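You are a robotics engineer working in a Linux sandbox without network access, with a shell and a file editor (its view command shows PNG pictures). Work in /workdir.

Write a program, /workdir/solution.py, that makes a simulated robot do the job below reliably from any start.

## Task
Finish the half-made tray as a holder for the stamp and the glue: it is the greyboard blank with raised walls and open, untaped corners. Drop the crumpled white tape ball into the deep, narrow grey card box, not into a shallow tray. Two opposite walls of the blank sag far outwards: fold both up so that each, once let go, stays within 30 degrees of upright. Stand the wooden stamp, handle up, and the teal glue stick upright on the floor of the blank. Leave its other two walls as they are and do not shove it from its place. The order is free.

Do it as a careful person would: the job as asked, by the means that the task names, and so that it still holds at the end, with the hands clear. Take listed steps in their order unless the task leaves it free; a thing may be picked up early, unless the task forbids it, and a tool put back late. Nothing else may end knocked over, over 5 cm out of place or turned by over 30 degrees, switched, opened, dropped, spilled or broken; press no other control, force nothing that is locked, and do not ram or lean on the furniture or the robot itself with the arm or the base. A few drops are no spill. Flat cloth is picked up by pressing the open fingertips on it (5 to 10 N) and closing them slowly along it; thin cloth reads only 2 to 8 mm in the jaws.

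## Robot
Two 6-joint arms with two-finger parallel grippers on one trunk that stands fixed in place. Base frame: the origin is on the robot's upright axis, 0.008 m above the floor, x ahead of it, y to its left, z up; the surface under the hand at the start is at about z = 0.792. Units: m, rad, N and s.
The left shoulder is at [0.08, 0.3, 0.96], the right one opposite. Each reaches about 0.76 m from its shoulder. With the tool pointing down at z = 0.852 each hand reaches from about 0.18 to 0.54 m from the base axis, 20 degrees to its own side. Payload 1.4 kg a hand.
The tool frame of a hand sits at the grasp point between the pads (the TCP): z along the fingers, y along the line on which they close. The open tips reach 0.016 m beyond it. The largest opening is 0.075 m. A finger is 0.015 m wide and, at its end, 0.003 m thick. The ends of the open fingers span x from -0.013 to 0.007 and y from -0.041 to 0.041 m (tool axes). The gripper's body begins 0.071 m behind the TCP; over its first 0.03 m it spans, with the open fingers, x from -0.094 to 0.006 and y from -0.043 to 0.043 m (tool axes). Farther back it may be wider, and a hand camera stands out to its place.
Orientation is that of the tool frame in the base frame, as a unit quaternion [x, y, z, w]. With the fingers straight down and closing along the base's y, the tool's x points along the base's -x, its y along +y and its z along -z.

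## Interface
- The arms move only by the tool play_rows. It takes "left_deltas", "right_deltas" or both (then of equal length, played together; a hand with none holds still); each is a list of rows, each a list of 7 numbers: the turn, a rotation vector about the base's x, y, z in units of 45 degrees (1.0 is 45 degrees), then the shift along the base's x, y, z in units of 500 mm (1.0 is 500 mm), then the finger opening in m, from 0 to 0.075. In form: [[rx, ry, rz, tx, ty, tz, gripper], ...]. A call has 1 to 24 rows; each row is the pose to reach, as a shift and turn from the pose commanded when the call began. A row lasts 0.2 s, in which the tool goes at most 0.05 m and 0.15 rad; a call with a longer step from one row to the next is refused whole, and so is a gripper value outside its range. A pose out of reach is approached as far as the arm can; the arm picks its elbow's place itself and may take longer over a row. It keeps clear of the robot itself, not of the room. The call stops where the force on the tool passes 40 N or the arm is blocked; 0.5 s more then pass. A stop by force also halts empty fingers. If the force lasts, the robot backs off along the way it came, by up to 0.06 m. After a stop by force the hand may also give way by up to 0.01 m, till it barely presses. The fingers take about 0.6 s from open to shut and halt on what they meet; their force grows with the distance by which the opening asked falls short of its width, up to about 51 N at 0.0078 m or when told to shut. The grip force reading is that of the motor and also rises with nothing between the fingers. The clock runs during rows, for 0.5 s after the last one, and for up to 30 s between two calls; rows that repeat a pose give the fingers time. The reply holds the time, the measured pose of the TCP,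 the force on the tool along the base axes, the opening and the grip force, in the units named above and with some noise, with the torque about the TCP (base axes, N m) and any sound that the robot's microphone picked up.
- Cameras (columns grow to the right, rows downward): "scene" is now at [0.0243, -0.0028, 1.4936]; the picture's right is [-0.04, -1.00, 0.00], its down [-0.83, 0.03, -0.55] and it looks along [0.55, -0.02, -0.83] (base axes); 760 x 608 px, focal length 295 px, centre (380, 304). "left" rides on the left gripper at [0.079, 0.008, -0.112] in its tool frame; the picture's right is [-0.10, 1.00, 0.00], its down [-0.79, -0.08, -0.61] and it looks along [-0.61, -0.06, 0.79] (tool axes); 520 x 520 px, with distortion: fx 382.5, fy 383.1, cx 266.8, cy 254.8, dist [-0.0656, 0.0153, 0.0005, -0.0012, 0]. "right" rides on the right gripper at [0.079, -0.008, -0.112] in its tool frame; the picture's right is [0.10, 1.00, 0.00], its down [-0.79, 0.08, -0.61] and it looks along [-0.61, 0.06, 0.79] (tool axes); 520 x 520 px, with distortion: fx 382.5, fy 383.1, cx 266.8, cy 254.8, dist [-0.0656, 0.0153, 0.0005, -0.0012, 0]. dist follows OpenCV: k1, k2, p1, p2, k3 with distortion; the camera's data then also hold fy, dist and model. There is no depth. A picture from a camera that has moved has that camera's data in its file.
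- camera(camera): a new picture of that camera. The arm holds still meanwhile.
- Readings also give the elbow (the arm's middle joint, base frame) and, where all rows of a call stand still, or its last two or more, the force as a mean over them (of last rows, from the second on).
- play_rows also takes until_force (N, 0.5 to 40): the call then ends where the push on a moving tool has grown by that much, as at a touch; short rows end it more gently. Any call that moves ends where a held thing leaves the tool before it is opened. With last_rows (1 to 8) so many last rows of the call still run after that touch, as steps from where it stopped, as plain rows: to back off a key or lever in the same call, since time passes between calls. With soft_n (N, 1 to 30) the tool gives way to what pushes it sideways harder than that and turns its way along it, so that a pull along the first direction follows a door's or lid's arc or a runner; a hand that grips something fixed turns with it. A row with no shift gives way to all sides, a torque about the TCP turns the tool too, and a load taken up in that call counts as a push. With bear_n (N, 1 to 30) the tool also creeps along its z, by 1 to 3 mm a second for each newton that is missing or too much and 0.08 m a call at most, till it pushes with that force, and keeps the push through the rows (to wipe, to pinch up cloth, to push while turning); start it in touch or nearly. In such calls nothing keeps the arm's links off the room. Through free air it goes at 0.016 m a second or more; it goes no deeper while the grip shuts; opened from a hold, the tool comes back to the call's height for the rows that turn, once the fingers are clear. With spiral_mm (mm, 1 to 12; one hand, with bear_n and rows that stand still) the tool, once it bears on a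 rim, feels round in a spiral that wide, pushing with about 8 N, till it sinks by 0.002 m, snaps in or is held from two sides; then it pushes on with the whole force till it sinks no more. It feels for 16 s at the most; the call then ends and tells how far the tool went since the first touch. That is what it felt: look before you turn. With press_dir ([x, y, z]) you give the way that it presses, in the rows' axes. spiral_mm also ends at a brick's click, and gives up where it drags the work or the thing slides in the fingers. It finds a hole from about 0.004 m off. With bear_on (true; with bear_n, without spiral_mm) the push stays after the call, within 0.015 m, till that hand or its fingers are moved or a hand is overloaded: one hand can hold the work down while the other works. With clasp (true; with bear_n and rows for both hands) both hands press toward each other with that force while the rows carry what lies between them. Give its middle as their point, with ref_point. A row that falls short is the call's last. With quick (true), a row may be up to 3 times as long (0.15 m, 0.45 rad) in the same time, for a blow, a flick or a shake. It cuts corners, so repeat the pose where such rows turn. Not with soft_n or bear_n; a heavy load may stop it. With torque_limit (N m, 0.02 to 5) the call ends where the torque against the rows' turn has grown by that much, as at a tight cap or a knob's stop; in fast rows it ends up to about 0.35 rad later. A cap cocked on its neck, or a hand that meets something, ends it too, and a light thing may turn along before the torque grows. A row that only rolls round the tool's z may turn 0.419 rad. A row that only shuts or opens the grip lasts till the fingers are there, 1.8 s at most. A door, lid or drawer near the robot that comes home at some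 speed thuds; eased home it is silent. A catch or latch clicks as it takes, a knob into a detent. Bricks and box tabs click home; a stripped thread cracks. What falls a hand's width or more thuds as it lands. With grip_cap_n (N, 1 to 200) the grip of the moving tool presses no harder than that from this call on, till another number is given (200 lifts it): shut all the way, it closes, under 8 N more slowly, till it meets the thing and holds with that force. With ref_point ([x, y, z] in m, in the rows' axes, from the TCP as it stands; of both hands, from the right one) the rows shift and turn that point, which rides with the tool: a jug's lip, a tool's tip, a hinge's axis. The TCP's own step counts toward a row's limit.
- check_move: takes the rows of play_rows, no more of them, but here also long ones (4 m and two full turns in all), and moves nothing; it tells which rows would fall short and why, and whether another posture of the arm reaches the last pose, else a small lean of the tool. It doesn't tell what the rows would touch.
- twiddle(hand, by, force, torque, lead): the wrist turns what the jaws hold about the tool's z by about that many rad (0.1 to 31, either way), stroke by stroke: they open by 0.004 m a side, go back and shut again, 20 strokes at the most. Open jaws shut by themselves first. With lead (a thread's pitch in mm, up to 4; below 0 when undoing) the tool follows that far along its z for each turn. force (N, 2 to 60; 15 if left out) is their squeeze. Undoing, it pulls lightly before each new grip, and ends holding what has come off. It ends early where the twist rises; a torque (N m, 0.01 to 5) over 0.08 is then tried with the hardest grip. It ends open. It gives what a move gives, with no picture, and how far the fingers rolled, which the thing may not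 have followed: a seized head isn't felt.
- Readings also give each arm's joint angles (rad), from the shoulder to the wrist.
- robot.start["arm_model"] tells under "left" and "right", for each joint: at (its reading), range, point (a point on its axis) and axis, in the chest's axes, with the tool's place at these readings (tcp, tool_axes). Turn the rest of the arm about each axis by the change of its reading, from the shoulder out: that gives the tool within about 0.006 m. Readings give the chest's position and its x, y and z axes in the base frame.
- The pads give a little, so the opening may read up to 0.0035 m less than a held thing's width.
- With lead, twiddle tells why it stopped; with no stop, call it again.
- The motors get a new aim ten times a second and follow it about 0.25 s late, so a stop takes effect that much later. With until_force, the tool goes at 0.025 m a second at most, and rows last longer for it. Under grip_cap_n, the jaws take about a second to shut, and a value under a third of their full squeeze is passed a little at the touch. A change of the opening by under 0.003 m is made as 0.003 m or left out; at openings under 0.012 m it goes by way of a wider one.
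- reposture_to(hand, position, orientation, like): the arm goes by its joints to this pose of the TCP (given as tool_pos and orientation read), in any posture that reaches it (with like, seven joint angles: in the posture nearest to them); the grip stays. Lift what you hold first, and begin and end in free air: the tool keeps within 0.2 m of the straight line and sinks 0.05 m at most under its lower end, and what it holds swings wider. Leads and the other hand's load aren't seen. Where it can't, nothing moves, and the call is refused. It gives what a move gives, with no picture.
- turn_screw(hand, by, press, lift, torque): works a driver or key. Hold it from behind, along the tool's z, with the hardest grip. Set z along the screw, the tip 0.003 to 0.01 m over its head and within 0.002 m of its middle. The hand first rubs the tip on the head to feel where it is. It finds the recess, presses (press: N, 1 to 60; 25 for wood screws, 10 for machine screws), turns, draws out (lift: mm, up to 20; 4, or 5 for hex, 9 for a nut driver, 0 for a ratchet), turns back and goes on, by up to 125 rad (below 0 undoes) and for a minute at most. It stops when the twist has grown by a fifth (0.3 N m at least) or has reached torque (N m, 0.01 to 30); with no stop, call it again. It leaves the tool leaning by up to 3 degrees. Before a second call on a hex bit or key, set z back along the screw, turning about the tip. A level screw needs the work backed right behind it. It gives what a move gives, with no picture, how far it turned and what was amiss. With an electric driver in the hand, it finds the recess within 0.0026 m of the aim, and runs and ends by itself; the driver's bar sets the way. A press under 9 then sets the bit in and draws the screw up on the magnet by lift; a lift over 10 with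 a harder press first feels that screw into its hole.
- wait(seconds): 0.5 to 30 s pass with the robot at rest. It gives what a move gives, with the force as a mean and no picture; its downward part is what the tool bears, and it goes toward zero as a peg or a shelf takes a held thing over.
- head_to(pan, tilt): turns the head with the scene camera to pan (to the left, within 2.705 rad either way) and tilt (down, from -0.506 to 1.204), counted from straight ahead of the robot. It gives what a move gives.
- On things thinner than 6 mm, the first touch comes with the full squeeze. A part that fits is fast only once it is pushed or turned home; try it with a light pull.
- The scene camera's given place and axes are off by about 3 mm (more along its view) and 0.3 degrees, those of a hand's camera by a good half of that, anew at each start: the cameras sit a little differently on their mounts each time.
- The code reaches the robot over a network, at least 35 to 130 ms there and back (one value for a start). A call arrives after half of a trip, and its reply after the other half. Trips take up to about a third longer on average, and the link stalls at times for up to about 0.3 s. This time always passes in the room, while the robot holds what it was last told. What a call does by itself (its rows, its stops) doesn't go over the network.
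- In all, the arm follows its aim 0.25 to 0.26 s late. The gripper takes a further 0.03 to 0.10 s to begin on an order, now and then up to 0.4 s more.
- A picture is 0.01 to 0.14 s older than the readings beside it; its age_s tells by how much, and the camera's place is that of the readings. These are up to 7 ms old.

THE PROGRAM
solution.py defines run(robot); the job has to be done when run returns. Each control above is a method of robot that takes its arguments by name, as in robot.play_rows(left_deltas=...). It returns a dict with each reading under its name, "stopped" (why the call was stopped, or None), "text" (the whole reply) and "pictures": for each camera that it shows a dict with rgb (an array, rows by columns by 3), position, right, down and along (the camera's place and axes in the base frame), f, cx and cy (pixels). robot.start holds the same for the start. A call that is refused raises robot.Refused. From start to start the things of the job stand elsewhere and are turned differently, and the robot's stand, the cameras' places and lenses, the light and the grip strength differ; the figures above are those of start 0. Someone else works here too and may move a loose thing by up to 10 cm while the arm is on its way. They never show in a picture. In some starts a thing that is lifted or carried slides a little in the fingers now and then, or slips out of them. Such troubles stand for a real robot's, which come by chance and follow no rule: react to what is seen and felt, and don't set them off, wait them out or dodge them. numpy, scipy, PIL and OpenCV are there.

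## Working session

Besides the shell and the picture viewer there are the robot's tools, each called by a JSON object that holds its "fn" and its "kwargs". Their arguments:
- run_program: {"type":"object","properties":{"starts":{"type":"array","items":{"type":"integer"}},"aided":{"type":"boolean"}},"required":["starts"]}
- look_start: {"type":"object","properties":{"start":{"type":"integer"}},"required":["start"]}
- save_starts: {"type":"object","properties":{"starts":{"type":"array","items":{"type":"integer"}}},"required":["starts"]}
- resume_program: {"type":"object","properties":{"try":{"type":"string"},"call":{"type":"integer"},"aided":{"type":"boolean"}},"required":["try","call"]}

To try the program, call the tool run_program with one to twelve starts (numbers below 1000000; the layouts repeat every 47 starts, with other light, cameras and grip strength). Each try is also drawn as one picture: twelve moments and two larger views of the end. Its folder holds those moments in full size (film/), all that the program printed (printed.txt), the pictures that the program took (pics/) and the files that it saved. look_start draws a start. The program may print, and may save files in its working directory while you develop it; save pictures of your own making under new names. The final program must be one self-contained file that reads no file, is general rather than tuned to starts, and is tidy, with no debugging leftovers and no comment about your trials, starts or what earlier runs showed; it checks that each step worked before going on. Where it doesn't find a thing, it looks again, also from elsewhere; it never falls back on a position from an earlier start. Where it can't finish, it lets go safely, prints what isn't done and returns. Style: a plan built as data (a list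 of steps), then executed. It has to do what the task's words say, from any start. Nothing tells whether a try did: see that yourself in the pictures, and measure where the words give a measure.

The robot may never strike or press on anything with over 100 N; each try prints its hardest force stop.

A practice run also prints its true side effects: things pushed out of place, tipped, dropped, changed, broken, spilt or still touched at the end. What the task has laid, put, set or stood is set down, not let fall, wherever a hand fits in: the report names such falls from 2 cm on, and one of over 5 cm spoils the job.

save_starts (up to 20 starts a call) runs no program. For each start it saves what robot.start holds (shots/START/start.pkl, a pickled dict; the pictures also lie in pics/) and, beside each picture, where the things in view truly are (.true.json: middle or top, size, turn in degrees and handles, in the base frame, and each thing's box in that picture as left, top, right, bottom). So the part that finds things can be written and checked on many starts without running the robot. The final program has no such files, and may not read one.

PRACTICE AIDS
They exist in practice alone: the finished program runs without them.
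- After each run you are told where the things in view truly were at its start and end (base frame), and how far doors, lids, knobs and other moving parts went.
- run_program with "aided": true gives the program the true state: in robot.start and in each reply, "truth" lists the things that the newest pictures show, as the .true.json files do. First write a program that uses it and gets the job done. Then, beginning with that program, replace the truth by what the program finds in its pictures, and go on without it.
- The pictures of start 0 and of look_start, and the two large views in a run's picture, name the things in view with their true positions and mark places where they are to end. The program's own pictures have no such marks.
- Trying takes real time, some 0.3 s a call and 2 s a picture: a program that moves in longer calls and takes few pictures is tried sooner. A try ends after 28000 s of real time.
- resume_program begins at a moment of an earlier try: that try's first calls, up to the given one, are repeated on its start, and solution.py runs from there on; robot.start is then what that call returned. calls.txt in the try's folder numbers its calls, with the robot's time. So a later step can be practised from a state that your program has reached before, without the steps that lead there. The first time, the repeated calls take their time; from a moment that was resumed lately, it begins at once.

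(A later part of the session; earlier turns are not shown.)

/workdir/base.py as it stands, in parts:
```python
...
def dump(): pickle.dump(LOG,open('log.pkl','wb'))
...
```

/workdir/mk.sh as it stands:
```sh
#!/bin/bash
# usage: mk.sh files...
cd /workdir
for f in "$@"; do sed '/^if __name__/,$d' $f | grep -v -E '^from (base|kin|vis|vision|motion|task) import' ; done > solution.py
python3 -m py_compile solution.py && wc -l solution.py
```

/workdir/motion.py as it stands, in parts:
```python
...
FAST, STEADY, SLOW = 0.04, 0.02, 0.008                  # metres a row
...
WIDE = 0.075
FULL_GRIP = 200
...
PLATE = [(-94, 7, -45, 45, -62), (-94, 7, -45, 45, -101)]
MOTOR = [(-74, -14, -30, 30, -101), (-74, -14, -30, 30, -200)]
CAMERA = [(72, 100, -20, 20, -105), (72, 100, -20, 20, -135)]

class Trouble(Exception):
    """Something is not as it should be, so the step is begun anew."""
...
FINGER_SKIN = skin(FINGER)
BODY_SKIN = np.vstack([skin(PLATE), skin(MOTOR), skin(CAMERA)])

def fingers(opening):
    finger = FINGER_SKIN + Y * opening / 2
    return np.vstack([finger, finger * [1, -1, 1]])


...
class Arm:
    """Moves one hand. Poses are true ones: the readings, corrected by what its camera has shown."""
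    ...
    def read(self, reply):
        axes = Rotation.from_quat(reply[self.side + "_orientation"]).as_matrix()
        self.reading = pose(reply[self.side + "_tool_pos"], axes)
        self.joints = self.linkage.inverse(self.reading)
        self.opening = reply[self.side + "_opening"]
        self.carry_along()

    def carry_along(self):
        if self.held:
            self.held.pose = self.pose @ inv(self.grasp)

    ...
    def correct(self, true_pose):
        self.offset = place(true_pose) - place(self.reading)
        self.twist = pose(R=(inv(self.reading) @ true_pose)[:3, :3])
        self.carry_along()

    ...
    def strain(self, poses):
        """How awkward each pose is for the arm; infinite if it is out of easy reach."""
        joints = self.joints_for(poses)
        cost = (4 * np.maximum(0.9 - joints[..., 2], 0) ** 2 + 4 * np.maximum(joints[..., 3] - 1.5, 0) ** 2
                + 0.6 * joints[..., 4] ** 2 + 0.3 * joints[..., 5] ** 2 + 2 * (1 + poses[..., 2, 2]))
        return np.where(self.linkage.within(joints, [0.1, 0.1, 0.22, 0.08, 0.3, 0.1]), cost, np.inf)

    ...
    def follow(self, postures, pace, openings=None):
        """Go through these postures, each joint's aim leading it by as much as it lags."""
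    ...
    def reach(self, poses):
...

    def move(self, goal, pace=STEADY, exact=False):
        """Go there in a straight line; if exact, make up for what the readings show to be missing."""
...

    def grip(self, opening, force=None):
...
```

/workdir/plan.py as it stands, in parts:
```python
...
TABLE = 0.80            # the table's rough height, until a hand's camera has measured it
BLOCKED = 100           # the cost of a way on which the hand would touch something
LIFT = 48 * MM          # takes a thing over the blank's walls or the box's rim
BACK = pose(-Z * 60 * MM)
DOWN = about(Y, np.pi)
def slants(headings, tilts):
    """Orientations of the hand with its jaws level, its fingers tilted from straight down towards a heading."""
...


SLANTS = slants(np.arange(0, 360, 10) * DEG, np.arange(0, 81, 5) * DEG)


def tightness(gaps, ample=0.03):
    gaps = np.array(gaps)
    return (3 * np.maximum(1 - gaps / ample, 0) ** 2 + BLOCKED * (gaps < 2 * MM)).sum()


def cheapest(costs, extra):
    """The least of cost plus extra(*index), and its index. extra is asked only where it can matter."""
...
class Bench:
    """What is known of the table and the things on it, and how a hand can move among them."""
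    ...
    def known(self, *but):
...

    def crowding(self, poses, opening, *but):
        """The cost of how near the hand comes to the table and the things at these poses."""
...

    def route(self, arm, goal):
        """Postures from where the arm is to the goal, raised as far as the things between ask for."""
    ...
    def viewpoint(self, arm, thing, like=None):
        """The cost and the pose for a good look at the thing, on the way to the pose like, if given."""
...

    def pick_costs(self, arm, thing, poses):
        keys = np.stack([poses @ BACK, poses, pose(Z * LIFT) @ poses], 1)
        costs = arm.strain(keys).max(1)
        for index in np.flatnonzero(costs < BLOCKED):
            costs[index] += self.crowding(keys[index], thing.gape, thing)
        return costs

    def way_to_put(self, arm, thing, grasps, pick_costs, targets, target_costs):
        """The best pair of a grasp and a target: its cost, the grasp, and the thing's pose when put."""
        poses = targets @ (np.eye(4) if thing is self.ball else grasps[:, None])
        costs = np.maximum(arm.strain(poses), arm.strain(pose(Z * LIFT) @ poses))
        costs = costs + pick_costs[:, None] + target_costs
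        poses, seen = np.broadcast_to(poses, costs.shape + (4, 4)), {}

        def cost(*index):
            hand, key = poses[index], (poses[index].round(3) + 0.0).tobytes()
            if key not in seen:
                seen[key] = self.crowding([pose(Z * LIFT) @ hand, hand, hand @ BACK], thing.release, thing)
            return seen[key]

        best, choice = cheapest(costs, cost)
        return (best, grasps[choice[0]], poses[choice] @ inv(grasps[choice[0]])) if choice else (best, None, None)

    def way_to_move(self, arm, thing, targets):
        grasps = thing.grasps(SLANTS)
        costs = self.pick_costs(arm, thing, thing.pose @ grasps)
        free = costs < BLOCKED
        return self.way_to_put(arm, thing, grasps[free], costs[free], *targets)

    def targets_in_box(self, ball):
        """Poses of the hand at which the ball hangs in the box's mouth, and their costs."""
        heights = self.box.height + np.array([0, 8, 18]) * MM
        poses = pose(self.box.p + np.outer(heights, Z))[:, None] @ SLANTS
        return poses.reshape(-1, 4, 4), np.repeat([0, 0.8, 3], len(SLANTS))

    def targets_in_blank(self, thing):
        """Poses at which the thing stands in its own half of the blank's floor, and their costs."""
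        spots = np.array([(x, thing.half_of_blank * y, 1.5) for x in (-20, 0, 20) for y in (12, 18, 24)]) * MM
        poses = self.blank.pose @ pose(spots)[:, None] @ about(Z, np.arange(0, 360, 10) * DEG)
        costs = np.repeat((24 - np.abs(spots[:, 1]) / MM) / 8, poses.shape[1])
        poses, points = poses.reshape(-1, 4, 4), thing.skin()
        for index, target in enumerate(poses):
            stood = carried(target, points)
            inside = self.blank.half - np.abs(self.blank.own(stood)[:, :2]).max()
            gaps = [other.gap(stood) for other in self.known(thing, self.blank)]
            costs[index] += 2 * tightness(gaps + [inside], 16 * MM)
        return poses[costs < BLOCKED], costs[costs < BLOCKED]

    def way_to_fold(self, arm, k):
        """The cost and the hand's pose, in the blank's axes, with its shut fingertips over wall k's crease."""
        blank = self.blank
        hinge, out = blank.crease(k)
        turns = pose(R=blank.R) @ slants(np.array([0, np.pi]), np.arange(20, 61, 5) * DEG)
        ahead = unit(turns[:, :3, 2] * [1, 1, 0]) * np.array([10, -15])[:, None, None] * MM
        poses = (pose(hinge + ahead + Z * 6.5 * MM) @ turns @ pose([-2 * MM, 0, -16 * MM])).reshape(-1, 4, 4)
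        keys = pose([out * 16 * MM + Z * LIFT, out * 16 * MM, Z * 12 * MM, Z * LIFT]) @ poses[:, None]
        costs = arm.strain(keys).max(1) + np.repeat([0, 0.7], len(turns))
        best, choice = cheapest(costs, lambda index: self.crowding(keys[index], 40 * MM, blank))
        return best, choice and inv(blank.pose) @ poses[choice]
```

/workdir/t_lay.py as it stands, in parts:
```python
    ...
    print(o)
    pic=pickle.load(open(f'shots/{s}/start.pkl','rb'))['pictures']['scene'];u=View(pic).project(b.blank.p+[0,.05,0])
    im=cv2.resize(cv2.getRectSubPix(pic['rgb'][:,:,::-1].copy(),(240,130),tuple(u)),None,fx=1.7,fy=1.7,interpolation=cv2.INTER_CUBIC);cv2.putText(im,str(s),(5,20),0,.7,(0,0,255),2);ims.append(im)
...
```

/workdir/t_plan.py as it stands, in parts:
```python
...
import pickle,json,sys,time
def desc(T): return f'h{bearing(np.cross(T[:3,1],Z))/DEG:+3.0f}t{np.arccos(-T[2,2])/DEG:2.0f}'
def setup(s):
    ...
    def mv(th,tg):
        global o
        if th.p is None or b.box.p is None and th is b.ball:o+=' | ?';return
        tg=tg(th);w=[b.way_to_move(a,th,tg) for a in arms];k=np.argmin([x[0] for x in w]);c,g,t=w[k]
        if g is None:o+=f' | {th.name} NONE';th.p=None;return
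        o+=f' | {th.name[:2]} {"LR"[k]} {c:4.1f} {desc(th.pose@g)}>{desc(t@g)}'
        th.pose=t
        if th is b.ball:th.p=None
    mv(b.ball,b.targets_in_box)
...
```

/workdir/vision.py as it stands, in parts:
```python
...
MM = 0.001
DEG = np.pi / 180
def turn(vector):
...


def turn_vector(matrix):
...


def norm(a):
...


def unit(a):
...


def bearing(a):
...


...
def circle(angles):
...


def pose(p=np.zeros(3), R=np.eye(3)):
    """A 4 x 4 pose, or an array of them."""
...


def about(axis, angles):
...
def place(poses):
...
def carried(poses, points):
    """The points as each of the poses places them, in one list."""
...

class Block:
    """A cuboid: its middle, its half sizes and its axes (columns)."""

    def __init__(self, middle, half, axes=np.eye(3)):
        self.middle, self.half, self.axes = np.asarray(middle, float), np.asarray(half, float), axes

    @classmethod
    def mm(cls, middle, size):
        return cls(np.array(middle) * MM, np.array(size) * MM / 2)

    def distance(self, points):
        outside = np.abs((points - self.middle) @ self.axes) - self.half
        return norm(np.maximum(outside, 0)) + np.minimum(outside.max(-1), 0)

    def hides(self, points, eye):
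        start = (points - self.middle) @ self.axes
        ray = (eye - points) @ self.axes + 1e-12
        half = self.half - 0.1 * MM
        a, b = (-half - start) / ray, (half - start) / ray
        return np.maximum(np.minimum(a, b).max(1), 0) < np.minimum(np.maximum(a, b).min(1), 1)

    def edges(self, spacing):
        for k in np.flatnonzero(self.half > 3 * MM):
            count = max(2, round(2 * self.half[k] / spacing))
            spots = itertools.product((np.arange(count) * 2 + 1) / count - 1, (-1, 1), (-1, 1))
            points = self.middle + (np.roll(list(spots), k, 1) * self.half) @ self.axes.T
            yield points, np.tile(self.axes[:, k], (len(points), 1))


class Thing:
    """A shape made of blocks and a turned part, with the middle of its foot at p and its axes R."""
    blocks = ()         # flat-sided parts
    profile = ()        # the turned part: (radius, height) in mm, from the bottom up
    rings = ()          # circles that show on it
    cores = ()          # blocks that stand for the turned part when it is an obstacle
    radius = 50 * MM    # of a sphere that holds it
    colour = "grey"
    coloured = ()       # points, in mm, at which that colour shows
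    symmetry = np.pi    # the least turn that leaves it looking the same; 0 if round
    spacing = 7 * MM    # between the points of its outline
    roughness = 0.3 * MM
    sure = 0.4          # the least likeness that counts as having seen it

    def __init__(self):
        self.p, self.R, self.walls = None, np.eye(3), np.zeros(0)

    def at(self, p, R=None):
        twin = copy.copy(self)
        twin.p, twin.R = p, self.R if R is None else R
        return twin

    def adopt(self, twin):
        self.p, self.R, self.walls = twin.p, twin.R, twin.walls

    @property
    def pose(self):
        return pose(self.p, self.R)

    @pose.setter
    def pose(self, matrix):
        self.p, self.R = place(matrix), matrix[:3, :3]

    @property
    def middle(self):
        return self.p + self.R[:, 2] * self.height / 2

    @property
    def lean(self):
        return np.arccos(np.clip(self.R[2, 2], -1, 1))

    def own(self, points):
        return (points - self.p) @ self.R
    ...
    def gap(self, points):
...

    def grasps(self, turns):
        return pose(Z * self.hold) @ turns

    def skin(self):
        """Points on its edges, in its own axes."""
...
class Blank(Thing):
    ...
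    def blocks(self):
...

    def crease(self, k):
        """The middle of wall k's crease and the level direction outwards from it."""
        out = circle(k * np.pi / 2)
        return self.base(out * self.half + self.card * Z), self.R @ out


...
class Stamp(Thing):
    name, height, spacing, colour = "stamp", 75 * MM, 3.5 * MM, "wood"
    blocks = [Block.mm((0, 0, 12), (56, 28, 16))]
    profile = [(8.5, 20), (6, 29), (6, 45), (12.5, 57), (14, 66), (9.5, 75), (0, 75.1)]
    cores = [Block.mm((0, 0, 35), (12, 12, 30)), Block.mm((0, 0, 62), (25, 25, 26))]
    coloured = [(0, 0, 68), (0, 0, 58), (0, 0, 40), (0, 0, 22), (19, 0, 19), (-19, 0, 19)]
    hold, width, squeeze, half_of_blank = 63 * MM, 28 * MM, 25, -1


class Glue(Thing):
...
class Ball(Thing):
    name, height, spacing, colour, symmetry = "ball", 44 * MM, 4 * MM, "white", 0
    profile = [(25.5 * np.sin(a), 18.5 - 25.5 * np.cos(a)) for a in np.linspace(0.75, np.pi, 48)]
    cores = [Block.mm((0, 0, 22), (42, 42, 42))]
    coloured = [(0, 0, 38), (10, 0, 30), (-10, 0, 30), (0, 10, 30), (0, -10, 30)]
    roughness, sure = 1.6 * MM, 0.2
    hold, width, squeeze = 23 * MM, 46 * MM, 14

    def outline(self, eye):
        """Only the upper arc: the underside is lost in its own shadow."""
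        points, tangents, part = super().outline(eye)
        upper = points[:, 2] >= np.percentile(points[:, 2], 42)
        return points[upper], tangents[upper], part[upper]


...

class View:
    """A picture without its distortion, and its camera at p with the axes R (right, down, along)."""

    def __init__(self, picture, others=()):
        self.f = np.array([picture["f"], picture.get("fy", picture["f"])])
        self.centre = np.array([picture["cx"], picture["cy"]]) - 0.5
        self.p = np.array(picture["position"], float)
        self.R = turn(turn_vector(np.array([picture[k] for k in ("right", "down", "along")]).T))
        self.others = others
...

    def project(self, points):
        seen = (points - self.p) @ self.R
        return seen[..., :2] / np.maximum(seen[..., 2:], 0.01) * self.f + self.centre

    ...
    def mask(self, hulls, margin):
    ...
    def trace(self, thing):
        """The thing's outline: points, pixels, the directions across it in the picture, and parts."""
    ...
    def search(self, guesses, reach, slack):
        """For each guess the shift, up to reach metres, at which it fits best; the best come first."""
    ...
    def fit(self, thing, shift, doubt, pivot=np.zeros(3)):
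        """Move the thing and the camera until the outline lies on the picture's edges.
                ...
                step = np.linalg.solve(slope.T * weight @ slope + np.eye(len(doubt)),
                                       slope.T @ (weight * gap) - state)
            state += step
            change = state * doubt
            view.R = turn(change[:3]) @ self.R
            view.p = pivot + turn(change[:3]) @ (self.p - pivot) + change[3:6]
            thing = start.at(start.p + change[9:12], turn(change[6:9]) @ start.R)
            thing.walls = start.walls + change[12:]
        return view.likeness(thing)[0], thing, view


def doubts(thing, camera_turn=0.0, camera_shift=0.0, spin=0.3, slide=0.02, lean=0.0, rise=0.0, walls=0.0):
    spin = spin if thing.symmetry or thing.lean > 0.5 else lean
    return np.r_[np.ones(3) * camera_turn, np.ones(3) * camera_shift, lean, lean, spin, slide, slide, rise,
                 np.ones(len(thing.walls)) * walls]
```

View /workdir/pics/m.png

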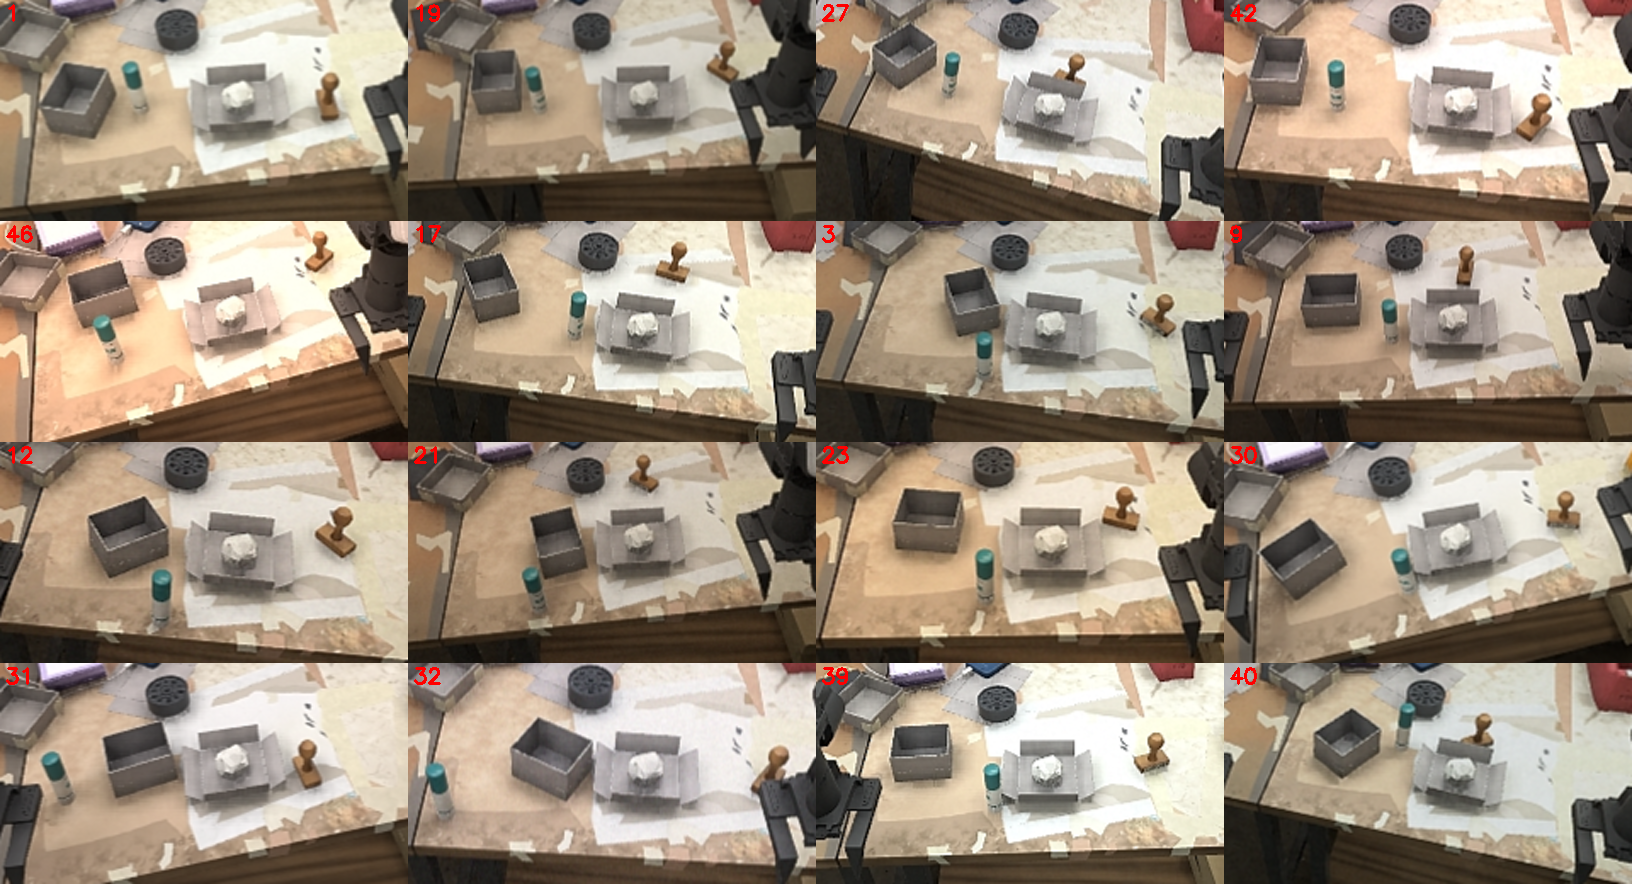

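```bash
cd /workdir && python3 - <<'EOF'
import re
s=open('motion.py').read()
s=s.replace('CAMERA = [(72, 100, -20, 20, -105), (72, 100, -20, 20, -135)]','STALK = [(-14, 76, -10, 10, -112), (-14, 76, -10, 10, -128)]\nCAMERA = [(76, 96, -18, 18, -110), (76, 96, -18, 18, -132)]')
s=s.replace('skin(MOTOR), skin(CAMERA)','skin(MOTOR), skin(STALK), skin(CAMERA)')
open('motion.py','w').write(s)
s=open('vision.py').read()
s=s.replace('''
    def grasps(self, turns):
        return pose(Z * self.hold) @ turns
''','')
open('vision.py','w').write(s)
s=open('plan.py').read()
s=s.replace('np.arange(0, 81, 5) * DEG)\n','np.arange(0, 91, 5) * DEG)\n')
s=s.replace('''def tightness(''','''def choices(*factors):
    """All products of one pose from each factor, and their costs. A factor is (poses, costs)."""
    poses, costs = np.eye(4)[None], np.zeros(1)
    for options, prices in factors:
        options = np.reshape(options, (-1, 4, 4))
        poses = (poses[:, None] @ options).reshape(-1, 4, 4)
        costs = np.add.outer(costs, np.broadcast_to(prices, len(options))).ravel()
    return poses, costs


def tightness(''')
a=s.index('    def pick_costs');b=s.index('    def way_to_put')
s=s[:a]+s[b:]
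a=s.index('    def way_to_move')
s=s[:a]+'''    def way_to_move(self, arm, thing, targets):
        grasps, costs = choices((pose(Z * thing.hold) @ SLANTS, 0),
                                (about(Z, np.array(thing.rolls) * DEG), np.abs(thing.rolls) / 8),
                                (pose(np.outer([0, -7 * MM], Z)), [0, 2]))
        poses = thing.pose @ grasps
        keys = np.stack([poses @ BACK, poses, pose(Z * LIFT) @ poses], 1)
        costs += arm.strain(keys).max(1)
        for index in np.flatnonzero(costs < BLOCKED):
            costs[index] += self.crowding(keys[index], thing.gape, thing)
        free = costs <= min(BLOCKED, costs.min() + (0 if thing is self.ball else 10))
        return self.way_to_put(arm, thing, grasps[free], costs[free], *targets)

    def targets_in_box(self, ball):
        """Poses of the hand at which the ball hangs in or over the box's mouth, and their costs."""
        heights = np.array([0, 8, 18, 30, 45, 55])
        return choices((self.box.pose @ pose(np.outer([0, -10 * MM, 10 * MM], X)), [0, 1, 1]),
                       (pose(np.outer(self.box.height + heights * MM, Z)), heights / 6),
                       (SLANTS, 0), (about(Z, [0, -0.7, 0.7]), [0, 1, 1]))

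    def targets_in_blank(self, thing):
        """Poses at which the thing stands in its own half of the blank's floor, and their costs."""
        blank, points = self.blank, thing.skin()
        poses, costs = choices((blank.pose @ pose(np.outer([-20 * MM, 0, 20 * MM], X) + Z * blank.card), 0),
                               (pose(np.outer([24, 18, 12], Y) * MM * thing.half_of_blank), [0, 0.7, 1.5]),
                               (about(Z, np.arange(0, 360, 10) * DEG), 0))
        for index, target in enumerate(poses):
            stood = carried(target, points)
            inside = blank.half - np.abs(blank.own(stood)[:, :2]).max()
            costs[index] += 2 * tightness([inside] + [other.gap(stood) for other in self.known(thing, blank)],
                                          16 * MM)
        return poses[costs < BLOCKED], costs[costs < BLOCKED]

    def way_to_fold(self, arm, k):
        """The cost and the hand's pose, in the blank's axes, with its shut fingertips over wall k's crease."""
        blank, out = self.blank, circle(k * np.pi / 2)
        spots, banks = np.array([-36, -20, -5, 10, 24, 36]), np.array([0, 8, 16])
        poses, costs = choices((pose(out * blank.half + np.outer(spots * MM, X)), np.abs(spots - 5) / 40),
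                               (about(np.cross(out, Z), banks * DEG), banks / 6),
                               (pose(Z * 8 * MM) @ slants([0], np.arange(15, 61, 5) * DEG), 0),
                               (pose([-2 * MM, 0, -16 * MM]), 0))
        keys = blank.pose @ pose([out * 16 * MM + Z * LIFT, out * 16 * MM, Z * 12 * MM, Z * LIFT]) @ poses[:, None]
        costs += arm.strain(keys).max(1)
        neighbours = [blank.blocks[(k + side) % 4] for side in (-1, 1)]

        def cost(index):
            tips = carried(poses[index], fingers(10 * MM))
            return (tightness([wall.distance(tips).min() for wall in neighbours], 15 * MM)
                    + self.crowding(keys[index], FOLD_GAPE, blank))

        best, choice = cheapest(costs, cost)
        return best, choice and poses[choice]
'''
s=s.replace("BACK = pose","FOLD_GAPE = 36 * MM     # takes in a sagging wall from its crease to its edge\nBACK = pose")
open('plan.py','w').write(s)
s=open('vision.py').read()
s=s.replace('''    sure = 0.4 ''','''    rolls = (0,)        # of the hand, in degrees from level jaws, at which it can be gripped
    sure = 0.4 ''')
s=s.replace('''63 * MM, 28 * MM, 25, -1
''','''63 * MM, 28 * MM, 25, -1
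    rolls = (0, -28, 28)
''')
s=s.replace('''23 * MM, 46 * MM, 14
''','''23 * MM, 46 * MM, 14
    rolls = (0, -20, 20)
''')
open('vision.py','w').write(s)
s=open('t_plan.py').read()
s=s.replace("t{np.arccos(-T[2,2])/DEG:2.0f}'","t{np.arccos(-T[2,2])/DEG:2.0f}'+(f'b{np.arcsin(T[2,1])/DEG:+.0f}' if abs(T[2,1])>.01 else '')")
s=s.replace("        th.pose=t\n","        th.pose=t;o+=f' z{((t@g)[2,3]-b.table)/MM:.0f}' if th is b.ball else ''\n")
open('t_plan.py','w').write(s)
EOF
export OMP_NUM_THREADS=1; python3 t_plan.py 1 19 27 42 46 17 3 9 18 25 > a.txt & OMP_NUM_THREADS=1 python3 t_plan.py 12 21 23 30 31 32 39 40 34 45 > b.txt; wait; cat a.txt b.txt
```

```text
 1 | ba L 10.3 h-24t55>h-13t65 z78 | R 1.4 t35 | R 1.4 t45 | st R  1.8 h+26t40>h+24t40 | gl L  3.8 h-29t60>h-66t60 5
19 | ba R 13.4 h+13t35>h+35t80 z105 | R 0.5 t30 | R 1.0 t40 | st R  2.5 h+27t45>h-19t45 | gl R  5.4 h+46t55>h+51t55 3
27 | ba L 10.5 h-34t55>h+27t50 z60 | R 0.6 t35 | R 1.2 t45 | st R  4.0 h+37t60>h-36t60 | gl L  2.9 h-12t60>h-66t60 5
42 | ba L  9.7 h-34t55>h-62t55 z60 | R 4.1 t36b-8 | R 0.9 t40 | st R  1.7 h-13t35>h+24t35 | gl R  3.4 h+49t55>h+54t55 5
46 | ball NONE | R 0.6 t35 | R 1.1 t45 | st R  2.3 h-10t50>h+44t50 | gl R  3.3 h+44t55>h+54t55 2
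17 | ba L  6.8 h-28t50>h-41t45 z60 | R 0.6 t35 | R 5.3 t36b+8 | st R 10.0 h+27t70>h-30t70 | gl L  3.3 h -8t55>h-60t55 3
 3 | ba L  7.2 h-15t50>h-50t50 z60 | R 0.5 t30 | R 6.2 t36b+8 | st R  2.3 h+44t40>h -7t40 | gl R  2.4 h+67t45>h+53t45 6
 9 | ba L  4.7 h-22t45>h -1t35 z60 | R 0.4 t25 | L 100.0 NONE | st R  2.4 h+26t50>h+36t50 | gl L  1.9 h-53t45>h-64t45 5
18 | ba R  9.9 h+18t40>h+26t75 z78 | R 0.5 t35 | R 1.1 t45 | st R  4.9 h+27t65>h+36t65 | gl L  2.8 h-22t55>h-54t55 4
25 | ba R  5.0 h+17t35>h+45t50 z60 | R 0.5 t30 | R 1.5 t35 | st R  6.6 h-14t65>h+55t65 | gl R  2.5 h+15t35>h+15t35 5
12 | ba L  7.3 h-17t50>h +6t40 z60 | R 1.0 t45 | L 4.9 t45 | st R  3.2 h+36t55>h -9t55 | gl L  2.9 h-69t50>h-49t50 5
21 | ba R  6.8 h+15t35>h+77t60 z60 | R 0.5 t30 | R 4.5 t36b+8 | st R  5.2 h+30t65>h-17t65 | gl R  2.4 h -2t45>h+53t45 6
23 | ba R  9.0 h+16t40>h +9t70 z78 | R 0.6 t35 | R 4.2 t45 | st R  3.3 h+35t50>h-26t50 | gl R  3.1 h+36t40>h +4t40 4
30 | ba L  4.5 h-27t35>h+13t20 z60 | R 0.5 t30 | R 5.2 t36b+8 | st R  2.1 h-49t35>h+61t35 | gl L  1.5 h -7t35>h-69t35 5
31 | ba L  4.4 h-13t45>h -4t40 z60 | R 5.0 t41b-8 | L 2.2 t35 | st R  2.4 h+44t50>h+35t50 | gl L  2.1 h-41t40>h-45t40 5
32 | ba R  5.7 h+16t40>h -2t60 z60 | R 0.6 t35 | R 4.7 t36b+8 | st R  1.7 h -0t40>h+34t40 | gl L  3.6 h+12t60>h-56t60 3
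39 | ba L  6.6 h +5t50>h +8t45 z60 | R 1.4 t45 | L 100.0 NONE | st R  3.1 h-16t60>h+53t60 | gl L  2.2 h-31t50>h-57t50 3
40 | ba R  7.9 h+15t45>h+32t70 z78 | R 0.7 t40 | R 1.6 t45 | st R  4.7 h+32t60>h+63t60 | gl L  7.0 h-27t65>h-67t65 3
34 | ba R  8.5 h+20t40>h+42t70 z78 | R 0.6 t30 | R 1.0 t40 | st R  2.4 h +5t45>h-12t45 | gl R  2.6 h+49t45>h+48t45 6
45 | ba R  8.9 h+15t35>h+22t60 z78 | R 0.5 t30 | R 1.2 t40 | st R  2.9 h+16t55>h -7t55 | gl R  2.2 h+17t45>h+53t45 5
```

```bash
cd /workdir && df -h . | tail -1; du -sh runs; ls runs/010_start*/ runs/010_start*/pics | head -40; cat runs/010_start*/pics/$(ls runs/010_start*/pics | grep json | tail -1) | head -c 700; python3 -c "
import pickle,glob
L=pickle.load(open(glob.glob('runs/010_start*/log.pkl')[0],'rb'))
print([t for t in L[5][1]['truth'] if t['name'] in('blank wall','glue stick','lot stamp')]); print([t['name'] for t in L[0][1]['truth']]); print([t['name'] for t in L[-3][1]['truth']])"
```

```text
/dev/vda        252G  1.8G   80G   3% /
208M	runs
runs/010_start0/:
calls.txt
film
film.png
out.txt
pics
printed.txt
solution.py

runs/010_start0/pics:
000_left.json
000_left.png
000_right.json
000_right.png
000_scene.json
000_scene.png
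024_right.json
024_right.png
027_right.json
027_right.png
029_right.json
029_right.png
031_right.json
031_right.png
033_right.json
033_right.png
035_right.json
035_right.png
038_right.json
038_right.png
{"position": [0.4417, -0.1039, 0.868], "right": [-0.111, 0.9928, -0.0455], "down": [0.2572, 0.0729, 0.9636], "along": [0.9599, 0.0953, -0.2635], "f": 382.5, "cx": 266.8, "cy": 254.8, "fy": 383.1, "dist": [-0.0656, 0.0153, 0.0005, -0.0012, 0], "model": "radial", "age_s": 0.028}Traceback (most recent call last):
  File "<string>", line 3, in <module>
    L=pickle.load(open(glob.glob('runs/010_start*/log.pkl')[0],'rb'))
                       ~~~~~~~~~~~~~~~~~~~~~~~~~~~~~~~~~~~~^^^
IndexError: list index out of range
```

```bash
cd /workdir && python3 -c "
import pickle,glob
L=pickle.load(open('runs/009_start0/log.pkl','rb'))
print([t for t in L[-3][1]['truth'] if t['name'] in('blank wall','glue stick','lot stamp')]); print([t['name'] for t in L[0][1]['truth']]); print([t['name'] for t in L[-3][1]['truth']])"
cat > eyes.py <<'EOF'
from plan import *


# ------------------------------------------------------------------ looking

class Eyes:
    """Keeps what is known of the bench up to date with the cameras."""

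    def __init__(self, robot, bench):
        self.robot, self.bench = robot, bench
        self.head = View(robot.start["pictures"]["scene"])
        self.table_measured = False

    def picture(self, camera):
        return View(self.robot.camera(camera=camera)["pictures"][camera], self.bench.known())

    def survey(self):
        """Find all things with the head camera, keeping closer measurements where they still hold."""
        bench = self.bench
        view = self.head = self.picture("scene")
        for thing in bench.things:
            view.others = bench.known()
            likeness = 0
            if thing.p is not None:
                likeness, seen, _ = view.find([thing], 0.018, doubts(thing, spin=0.05))
            thing.seen = likeness > thing.sure
            if not thing.seen:
                rival, seen, _ = view.find(self.guesses(thing), 0.07, doubts(thing, slide=0.1), 12)
                if rival > max(thing.sure, likeness + 0.1):
                    thing.adopt(seen)
                    thing.seen = True

    def guesses(self, thing):
        bench, steps = self.bench, np.arange(-7, 8) * 0.12
        spots = np.array([(x, y, bench.table) for x in steps for y in steps])
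        spots = spots[(norm(spots[:, :2]) > 0.34) & (norm(spots[:, :2]) < 0.9)
                      & (unit(spots * [1, 1, 0]) @ unit(self.head.R[:, 2] * [1, 1, 0]) > 0.6)]
        if thing is not bench.blank and bench.blank.p is not None:
            spots = spots[norm(spots - bench.blank.p) < 0.45]
        if thing is bench.ball:
            spots = [bench.blank.p + Z * bench.blank.card]
        return [guess for spot in spots for guess in thing.turned(spot)]

    def hand_view(self, arm):
        view = self.picture(arm.side)
        view.pose = arm.pose @ inv(arm.reading) @ view.pose
        view.mask([carried(arm.pose, solid) for solid in (*fingers(arm.opening), *skin(PLATE))], 6)
        return view

    def measure(self, arm):
        """Learn from the sight of the blank how the hand truly lies, and at first how high the table is."""
        bench, view = self.bench, self.hand_view(arm)
        doubt = doubts(bench.blank, 3 * DEG, 4 * MM, spin=1.2 * DEG, slide=0.01, walls=0.05,
                       rise=0 if self.table_measured else 0.012)
        likeness, seen, true_view = view.find([bench.blank], 0.05, doubt, pivot=place(arm.pose))
        if likeness < seen.sure:
            raise Trouble(f"the {arm.side} hand does not see the blank")
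        arm.correct(true_view.pose @ inv(view.pose) @ arm.pose)
        rise = seen.p[2] - bench.table
        for thing in bench.known():
            sight = thing.p - self.head.p
            thing.p = thing.p + sight * rise / sight[2]
        bench.blank.adopt(seen)
        bench.table, arm.measured, self.table_measured = seen.p[2], True, True

    def look(self, arm, target=None):
        """Measure the things in the hand's view, the target last, and how a held thing sits in the fingers."""
        view = first_view = self.hand_view(arm)
        if arm.held and arm.held is not self.bench.ball:
            doubt = doubts(arm.held, spin=0.1, slide=0.008, lean=0.2, rise=0.01)
            likeness, seen, _ = view.find([arm.held], 0.02, doubt)
            if likeness > seen.sure:
                arm.grasp = inv(seen.pose) @ arm.pose
                arm.carry_along()
        for thing in [thing for thing in self.bench.known(arm.held, target) if view.shows(thing)] + [target]:
            if thing is None:
                break
            play = thing is not self.bench.ball
            doubt = doubts(thing, 0.7 * DEG * play, 3 * MM * play, walls=0.2)
            likeness, seen, true_view = view.find(thing.variants(), 0.03, doubt, 3, place(arm.pose))
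            if likeness > seen.sure:
                thing.adopt(seen)
                view = true_view
            elif thing is target:
                raise Trouble(f"the {thing.name} is not where it was")
        arm.correct(view.pose @ inv(first_view.pose) @ arm.pose)
EOF
cat > task.py <<'EOF'
from eyes import *


# ------------------------------------------------------------------ working

class Worker:
    def __init__(self, robot):
        self.bench = Bench()
        self.eyes = Eyes(robot, self.bench)
        self.arms = [Arm(robot, "left"), Arm(robot, "right")]
        self.busy = None

    def begin(self):
        for arm in self.arms:
            arm.follow([arm.joints + [0, -0.2, 0, 0, 0, 0]], STEADY)
            self.park(arm)
        self.eyes.survey()

    def park(self, arm):
        head = self.eyes.head
        work = head.p + head.R[:, 2] * (TABLE - head.p[2]) / head.R[2, 2] - arm.linkage.origin
        yaw = bearing(work) + np.sign(arm.linkage.origin[1]) * 85 * DEG
        arm.follow(self.bench.route(arm, [yaw, -0.25, 1.75, 1.25, 0, 0]), FAST)

    def take_turn(self, arm):
        """Let only this arm, or none, be over the work."""
        if self.busy and self.busy is not arm:
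            self.park(self.busy)
        self.busy = arm

    def travel(self, arm, goal, opening=None):
        self.take_turn(arm)
        arm.follow(self.bench.route(arm, arm.reach(goal)), 0.03 if arm.held else FAST, opening)
        self.check_hold(arm)

    def check_hold(self, arm):
        if arm.held and not -0.012 < arm.opening - arm.held.width < 0.012:
            thing, arm.held = arm.held, None
            raise Trouble(f"the {thing.name} is not in the fingers")

    def inspect(self, arm, thing, like=None):
        """Bring the hand to where it sees the thing well, and look."""
        if not arm.measured:
            self.travel(arm, self.bench.viewpoint(arm, self.bench.blank)[1], WIDE)
            self.eyes.measure(arm)
        self.travel(arm, self.bench.viewpoint(arm, thing, like)[1], None if arm.held else WIDE)
        self.eyes.look(arm, thing)

    def choose(self, arms, way, what):
        ways = [way(arm) for arm in arms]
        best = np.argmin([found[0] for found in ways])
        if ways[best][1] is None:
            raise Trouble(f"no way to {what}")
        return arms[best], *ways[best][1:]

    def pick(self, thing, targets):
        def way(arm):
            return self.bench.way_to_move(arm, thing, targets(thing))

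        arm, grasp, _ = self.choose(self.arms, way, f"move the {thing.name}")
        self.inspect(arm, thing, thing.pose @ grasp)
        _, grasp, _ = self.choose([arm], way, f"move the {thing.name}")
        self.travel(arm, thing.pose @ grasp @ BACK, thing.gape)
        self.eyes.look(arm, thing)
        arm.move(thing.pose @ grasp, exact=True)
        arm.grip(0, thing.squeeze)
        grasp = inv(thing.pose) @ arm.pose
        arm.held, arm.grasp = thing, grasp @ pose(Y * carried(inv(grasp), Z * thing.hold)[0])
        self.check_hold(arm)
        arm.move(pose(Z * LIFT) @ arm.pose)
        self.check_hold(arm)
        return arm

    def put(self, arm, where, targets):
        thing = arm.held

        def way(arm):
            return self.bench.way_to_put(arm, thing, arm.grasp[None], np.zeros(1), *targets(thing))

        target = self.choose([arm], way, f"put the {thing.name} down")[2]
        self.inspect(arm, where, target @ arm.grasp)
        target = inv(where.pose) @ self.choose([arm], way, f"put the {thing.name} down")[2]
        self.travel(arm, pose(Z * LIFT) @ where.pose @ target @ arm.grasp)
        self.eyes.look(arm)
        arm.move(pose(Z * 12 * MM) @ where.pose @ target @ arm.grasp)
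        arm.move(pose(-Z * 1 * MM) @ where.pose @ target @ arm.grasp, SLOW)
        self.check_hold(arm)
        self.eyes.look(arm)
        arm.held = None
        arm.grip(thing.release)
        thing.pose = where.pose @ target
        if thing is self.bench.ball:
            thing.pose = pose(where.p + Z * 2 * MM)
        arm.move(arm.pose @ BACK)

    def bin_ball(self):
        bench = self.bench
        self.put(self.pick(bench.ball, bench.targets_in_box), bench.box, bench.targets_in_box)

    def stand(self, name):
        bench = self.bench
        thing = getattr(bench, name)
        arm = self.pick(thing, bench.targets_in_blank)
        self.put(arm, bench.blank, bench.targets_in_blank)
        self.inspect(arm, thing, arm.pose)

    def fold(self, k):
        blank, out = self.bench.blank, circle(k * np.pi / 2)

        def way(arm):
            return self.bench.way_to_fold(arm, k)

        def at(outwards, upwards):
            return blank.pose @ pose((out * outwards + Z * upwards) * MM) @ pinch

        arm, pinch = self.choose(self.arms, way, "fold the wall")
        self.inspect(arm, blank, at(0, 0))
        _, pinch = self.choose([arm], way, "fold the wall")
        self.travel(arm, at(16, 42), 0.05)
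        self.eyes.look(arm, blank)
        arm.grip(FOLD_GAPE, FULL_GRIP)
        arm.move(at(16, 25))
        arm.move(at(16, 0), SLOW, exact=True)
        arm.grip(0.022)
        keys = np.array([(15, 4, 16), (12.4, 8, 11), (6.6, 11.4, 6), (0, 12.6, 0)])
        try:
            arm.follow([arm.reach(at(o, u)) for o, u, _ in keys], SLOW, keys[:, 2] * MM)
        except Trouble as trouble:
            print(trouble)
        arm.grip(0)
        arm.move(at(0, 12.6), SLOW)
        arm.follow([arm.reach(at(0, 12.6)), arm.reach(at(4, 12.6))], STEADY, [0.016, 0.028])
        arm.move(at(4, 48))
        blank.walls = np.where(np.arange(4) == k, 75 * DEG, blank.walls)
        self.inspect(arm, blank, arm.pose)


PLAN = [("bin_ball",), ("fold", 3), ("fold", 1), ("stand", "stamp"), ("stand", "glue")]


def run(robot):
    worker = Worker(robot)
    worker.begin()
    for skill, *arguments in PLAN:
        for attempt in range(2):
            try:
                getattr(worker, skill)(*arguments)
                break
            except Trouble as trouble:
                print(skill, arguments, trouble)
                if any(arm.held for arm in worker.arms):
                    return
            finally:
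                worker.take_turn(None)
                worker.eyes.survey()
EOF
python3 - <<'EOF'
s=open('vision.py').read()
s=s.replace('''class Block:
''','''class Placed:
    """Something at p with the axes R (columns)."""

    @property
    def pose(self):
        return pose(self.p, self.R)

    @pose.setter
    def pose(self, matrix):
        self.p, self.R = place(matrix), matrix[:3, :3]


class Block:
''')
s=s.replace('''    @property
    def pose(self):
        return pose(self.p, self.R)

    @pose.setter
    def pose(self, matrix):
        self.p, self.R = place(matrix), matrix[:3, :3]

    @property
    def middle''','''    def turned(self, spot):
        """It standing at that spot, in all its turns."""
        yaws = np.arange(0, self.symmetry, 0.014 / self.radius) if self.symmetry else [0]
        return [self.at(spot, turn(Z * yaw)) for yaw in yaws]

    def variants(self):
        """How it may look where it was last seen."""
        return [self]

    @property
    def middle''')
s=s.replace('''    @property
    def pose(self):
        return pose(self.p, self.R)

    def project''','''    def project''')
s=s.replace('class Thing:','class Thing(Placed):').replace('class View:','class View(Placed):')
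s=s.replace('''    def crease(self, k):''','''    def variants(self):
        variants = [self]
        for k, angle in itertools.product(self.sagging, np.array([40, 52, 64, 76, 88, 100]) * DEG):
            variants.append(self.at(self.p))
            variants[-1].walls = np.where(np.arange(4) == k, angle, self.walls)
        return variants

    def crease(self, k):''')
s=s.replace('''        return view.likeness(thing)[0], thing, view
''','''        return view.likeness(thing)[0], thing, view

    def find(self, guesses, reach, doubt, tries=1, pivot=np.zeros(3)):
        """The best fit of the most promising guesses, each shifted by up to reach metres."""
        fits = [self.fit(*start, doubt, pivot) for start in self.search(guesses, reach, 3.3 * MM)[:tries]]
        return max(fits, key=lambda fit: fit[0], default=(0, guesses[0], self))

    def shows(self, thing):
        return norm(thing.p - self.p) < 0.42 and self.pick(self.free, self.trace(thing)[1]).mean() > 0.7
''')
open('vision.py','w').write(s)
EOF
cat > dbg.py <<'EOF'
import pickle, time, functools, traceback
np.set_printoptions(precision=1, suppress=True, linewidth=220)
_NAMES = {'blank': 'greyboard blank', 'box': 'deep card box', 'stamp': 'lot stamp', 'glue': 'glue stick', 'ball': 'crumpled tape ball'}
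_S = {'n': 0, 'truth': {}, 'walls': [], 'finds': [], 'pic': None}
def say(*a): print(f"[{_S['n']}]", *a, file=open('out.txt', 'a'))
def _tr(name):
    t = _S['truth'].get(_NAMES[name])
    return t and f"true {np.array(t['centre'])/MM} y{t['yaw']:.0f} t{t['tilt']}"
class _Robot:
    def __init__(s, r): s.r = r; s.start = r.start; s.Refused = r.Refused; s.note(r.start)
    def note(s, rep):
        if 'truth' in rep:
            _S['truth'] = {t['name']: t for t in rep['truth']}
            _S['walls'] = [t['now'] for t in rep['truth'] if t['name'] == 'blank wall']
    def __getattr__(s, k):
        def f(**kw):
            rep = getattr(s.r, k)(**kw); _S['n'] += 1; s.note(rep)
            if k == 'camera': _S['pic'] = f"{_S['n']:03d}_{kw['camera']}"
            if k == 'play_rows':
                sd = 'left' if 'left_deltas' in kw else 'right'
                say('    rows', sd, len(kw[sd + '_deltas']), 't', rep['t'], np.array(rep[sd + '_tool_pos']) / MM, 'open', rep[sd + '_opening'], rep[sd + '_finger_force'], 'F', rep[sd + '_ft_force'], rep['stopped'] or '', [rep[q] for q in rep if 'sound' in q or 'hear' in q] or '', _tr(_S.get('watch', 'blank')) or '', _S['walls'] if _S.get('watch') == 'blank' else '')
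            return rep
        return f
_find = View.find
def _dfind(self, guesses, reach, doubt, tries=1, pivot=np.zeros(3)):
    t0 = time.process_time(); r = _find(self, guesses, reach, doubt, tries, pivot); th = r[1]
    t = _S['truth'].get(_NAMES.get(th.name)); g = guesses[0]
    say(f'  find {th.name} x{len(guesses)} {r[0]:.2f} at', th.middle / MM, 'moved', (th.middle - g.middle) / MM, f'lean {th.lean/DEG:.0f}', th.walls / DEG if len(th.walls) else '',
        f"err {(th.middle - t['centre']) / MM} tilt {t['tilt']}" if t else '', f'{time.process_time()-t0:.1f}s')
    px = r[2].trace(th)[1]
    _S['finds'].append((_S['pic'], th.name, r[0], px, r[2].pick(r[2].free, px)))
    return r
View.find = _dfind
def _wrap(cls, name, watch=None):
    f = getattr(cls, name)
    def g(self, *a, **k):
        say(name, *[getattr(x, 'side', getattr(x, 'name', x if isinstance(x, (int, str)) else '')) for x in a])
        if watch: _S['watch'] = watch(a)
        try: r = f(self, *a, **k)
        except Trouble as e:
            if not hasattr(e, 'told'): e.told = 1; say('TROUBLE', e)
            raise
        if cls is Eyes and a and isinstance(a[0], Arm): say('  arm', a[0].offset / MM, turn_vector(a[0].twist[:3, :3]) / DEG, f'table {self.bench.table/MM:.1f}')
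        if name == 'choose': say('  chose', r[0].side)
        return r
    setattr(cls, name, g)
for _n in ('survey', 'measure', 'look'): _wrap(Eyes, _n)
for _n in ('put', 'choose', 'park'): _wrap(Worker, _n)
_wrap(Worker, 'pick', lambda a: a[0].name); _wrap(Worker, 'fold', lambda a: 'blank')
_run = run
def run(robot):
    t0 = time.process_time()
    try: _run(_Robot(robot))
    except BaseException: say(traceback.format_exc()); raise
    finally:
        say('cpu', time.process_time() - t0); pickle.dump(_S['finds'], open('finds.pkl', 'wb'))
EOF
sed -i 's/(base|kin|vis|vision|motion|task)/(base|kin|vis|vision|motion|plan|eyes|task)/' mk.sh; ./mk.sh vision.py motion.py plan.py eyes.py task.py dbg.py
```

```text
[{'name': 'blank wall', 'centre': [0.58, -0.052, 0.809], 'handles': [[0.58, -0.056, 0.818]], 'moves': 'turns', 'axis': [-1.0, 0.1, 0.0], 'pivot': [0.581, -0.045, 0.793], 'now': 69.1, 'shut_open': [0.0, 90.0]}, {'name': 'blank wall', 'centre': [0.591, 0.066, 0.803], 'handles': [[0.592, 0.073, 0.81]], 'moves': 'turns', 'axis': [1.0, -0.1, 0.0], 'pivot': [0.59, 0.052, 0.793], 'now': 39.6, 'shut_open': [0.0, 90.0]}, {'name': 'lot stamp', 'centre': [0.708, -0.087, 0.829], 'size': [0.056, 0.029, 0.075], 'yaw': -135.0, 'tilt': 0, 'foot_top_z': [0.792, 0.867]}, {'name': 'glue stick', 'centre': [0.566, 0.239, 0.84], 'size': [0.025, 0.024, 0.097], 'yaw': -166.0, 'tilt': 0, 'foot_top_z': [0.792, 0.889]}, {'name': 'blank wall', 'centre': [0.531, 0.009, 0.809], 'handles': [[0.528, 0.009, 0.819]], 'moves': 'turns', 'axis': [0.1, 1.0, 0.0], 'pivot': [0.537, 0.008, 0.793], 'now': 73.1, 'shut_open': [0.0, 90.0]}, {'name': 'blank wall', 'centre': [0.64, -0.002, 0.809], 'handles': [[0.643, -0.002, 0.819]], 'moves': 'turns', 'axis': [-0.1, -1.0, 0.0], 'pivot': [0.634, -0.001, 0.793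], 'now': 73.2, 'shut_open': [0.0, 90.0]}, {'name': 'blank wall', 'centre': [0.725, 0.11, 0.792], 'handles': [[0.715, 0.115, 0.792]], 'moves': 'turns', 'axis': [0.39, 0.92, 0.0], 'pivot': [0.742, 0.103, 0.793], 'now': 0.0, 'shut_open': [0.0, 90.0]}]
['crumpled tape ball', 'deep card box', 'blank wall', 'blank wall', 'lot stamp', 'greyboard blank', 'glue stick', 'cream card strip', 'cream card strip', 'cream card strip', 'white card strip', 'white card strip', 'blank wall', 'tape roll', 'grey card tray', 'tape dispenser']
['crumpled tape ball', 'deep card box', 'blank wall', 'blank wall', 'lot stamp', 'greyboard blank', 'glue stick', 'blank wall', 'blank wall', 'cream card strip', 'cream card strip', 'black tape spool', 'cream card strip', 'white card strip', 'white card strip', 'blank wall']
1145 solution.py
```

{"fn": "run_program", "kwargs": {"starts": [0], "aided": true}}

```text
start 0: the program crashed; ended at 1 s after 1 calls; force stops 0; side effects: none; picture: runs/011_start0/film.png
truly, at the start (base frame, m): crumpled tape ball middle [0.567, -0.045, 0.815], turned -86.0 degrees; deep card box middle [0.6, 0.114, 0.822], turned 71.0 degrees; blank wall middle [0.568, -0.107, 0.803], turned to 39.2 degrees (shut 0.0, open 90.0); blank wall middle [0.563, 0.018, 0.803], turned to 39.2 degrees (shut 0.0, open 90.0); lot stamp middle [0.708, -0.087, 0.829], turned -135.0 degrees; greyboard blank middle [0.566, -0.045, 0.792], turned -88.0 degrees; glue stick middle [0.566, 0.239, 0.84], turned -166.0 degrees; cream card strip middle [0.493, 0.383, 0.792], turned -86.0 degrees; cream card strip middle [0.482, 0.407, 0.793], turned -86.0 degrees; cream card strip middle [0.551, 0.435, 0.792], turned -86.0 degrees; white card strip middle [0.507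, 0.48, 0.793], turned -86.0 degrees; white card strip middle [0.388, 0.511, 0.792], turned -86.0 degrees; blank wall middle [0.511, -0.047, 0.809], turned to 73.1 degrees (shut 0.0, open 90.0); tape roll middle [0.655, -0.453, 0.864], turned to -0.0 degrees (shut 0.0, open 360.0); grey card tray middle [0.42, 0.588, 0.81], turned -178.0 degrees; tape dispenser middle [0.657, -0.484, 0.839], turned -86.0 degrees
truly, at the end (base frame, m): crumpled tape ball middle [0.567, -0.045, 0.815], turned -86.0 degrees; deep card box middle [0.6, 0.114, 0.822], turned 71.0 degrees; blank wall middle [0.568, -0.107, 0.803], turned to 39.2 degrees (shut 0.0, open 90.0); blank wall middle [0.563, 0.018, 0.803], turned to 39.2 degrees (shut 0.0, open 90.0); lot stamp middle [0.708, -0.087, 0.829], turned -135.0 degrees; greyboard blank middle [0.566, -0.045, 0.792], turned -88.0 degrees; glue stick middle [0.566, 0.239, 0.84], turned -166.0 degrees; cream card strip middle [0.493, 0.383, 0.792], turned -86.0 degrees; cream card strip middle [0.482, 0.407, 0.793], turned -86.0 degrees; cream card strip middle [0.551, 0.435, 0.792], turned -86.0 degrees; white card strip middle [0.507, 0.48, 0.793], turned -86.0 degrees; white card strip middle [0.388, 0.511, 0.792], turned -86.0 degrees; blank wall middle [0.511, -0.047, 0.809], turned to 73.1 degrees (shut 0.0, open 90.0); tape roll middle [0.655, -0.453, 0.864], turned to -0.0 degrees (shut 0.0, open 360.0); tape dispenser middle [0.657, -0.484, 0.839], turned -86.0 degrees; grey card tray middle [0.42, 0.588, 0.81], turned -178.0 degrees
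truly, parts that move: blank wall turns from 0 (shut) to 90 (open) degrees: 39.2 at the start, 39.2 to 39.2 on the way, 39.2 at the end; blank wall turns from 0 (shut) to 90 (open) degrees: 39.2 at the start, 39.2 to 39.2 on the way, 39.2 at the end; blank wall turns from 0 (shut) to 90 (open) degrees: 73.1 at the start, 73.1 to 73.1 on the way, 73.1 at the end; tape roll turns from 0 (shut) to 360 (open) degrees: -0 at the start, -0 to -0 on the way, -0 at the end
Traceback (most recent call last):
  File "solution.py", line 1142, in run
    try: _run(_Robot(robot))
         ~~~~^^^^^^^^^^^^^^^
  File "solution.py", line 1077, in run
    worker.begin()
    ~~~~~~~~~~~~^^
  File "solution.py", line 950, in begin
    self.park(arm)
    ~~~~~~~~~^^^^^
  File "solution.py", line 1128, in g
    try: r = f(self, *a, **k)
             ~^^^^^^^^^^^^^^^
  File "solution.py", line 957, in park
    arm.follow(self.bench.route(arm, [yaw, -0.25, 1.75, 1.25, 0, 0]), FAST)
               ~~~~~~~~~~~~~~~~^^^^^^^^^^^^^^^^^^^^^^^^^^^^^^^^^^^^^
  File "solution.py", line 763, in route
    choice = cheapest(2 * rises, cost)[1]
             ~~~~~~~~^^^^^^^^^^^^^^^^^
  File "solution.py", line 720, in cheapest
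    total = costs[index] + extra(*index)
                           ~~~~~^^^^^^^^
  File "solution.py", line 757, in cost
    points, things = carried(poses, np.vstack(skins)), self.known(arm.held)
                                    ~~~~~~~~~^^^^^^^
ValueError: all the input arrays must have same number of dimensions, but the array at index 0 has 2 dimension(s) and the array at index 1 has 3 dimension(s)
```

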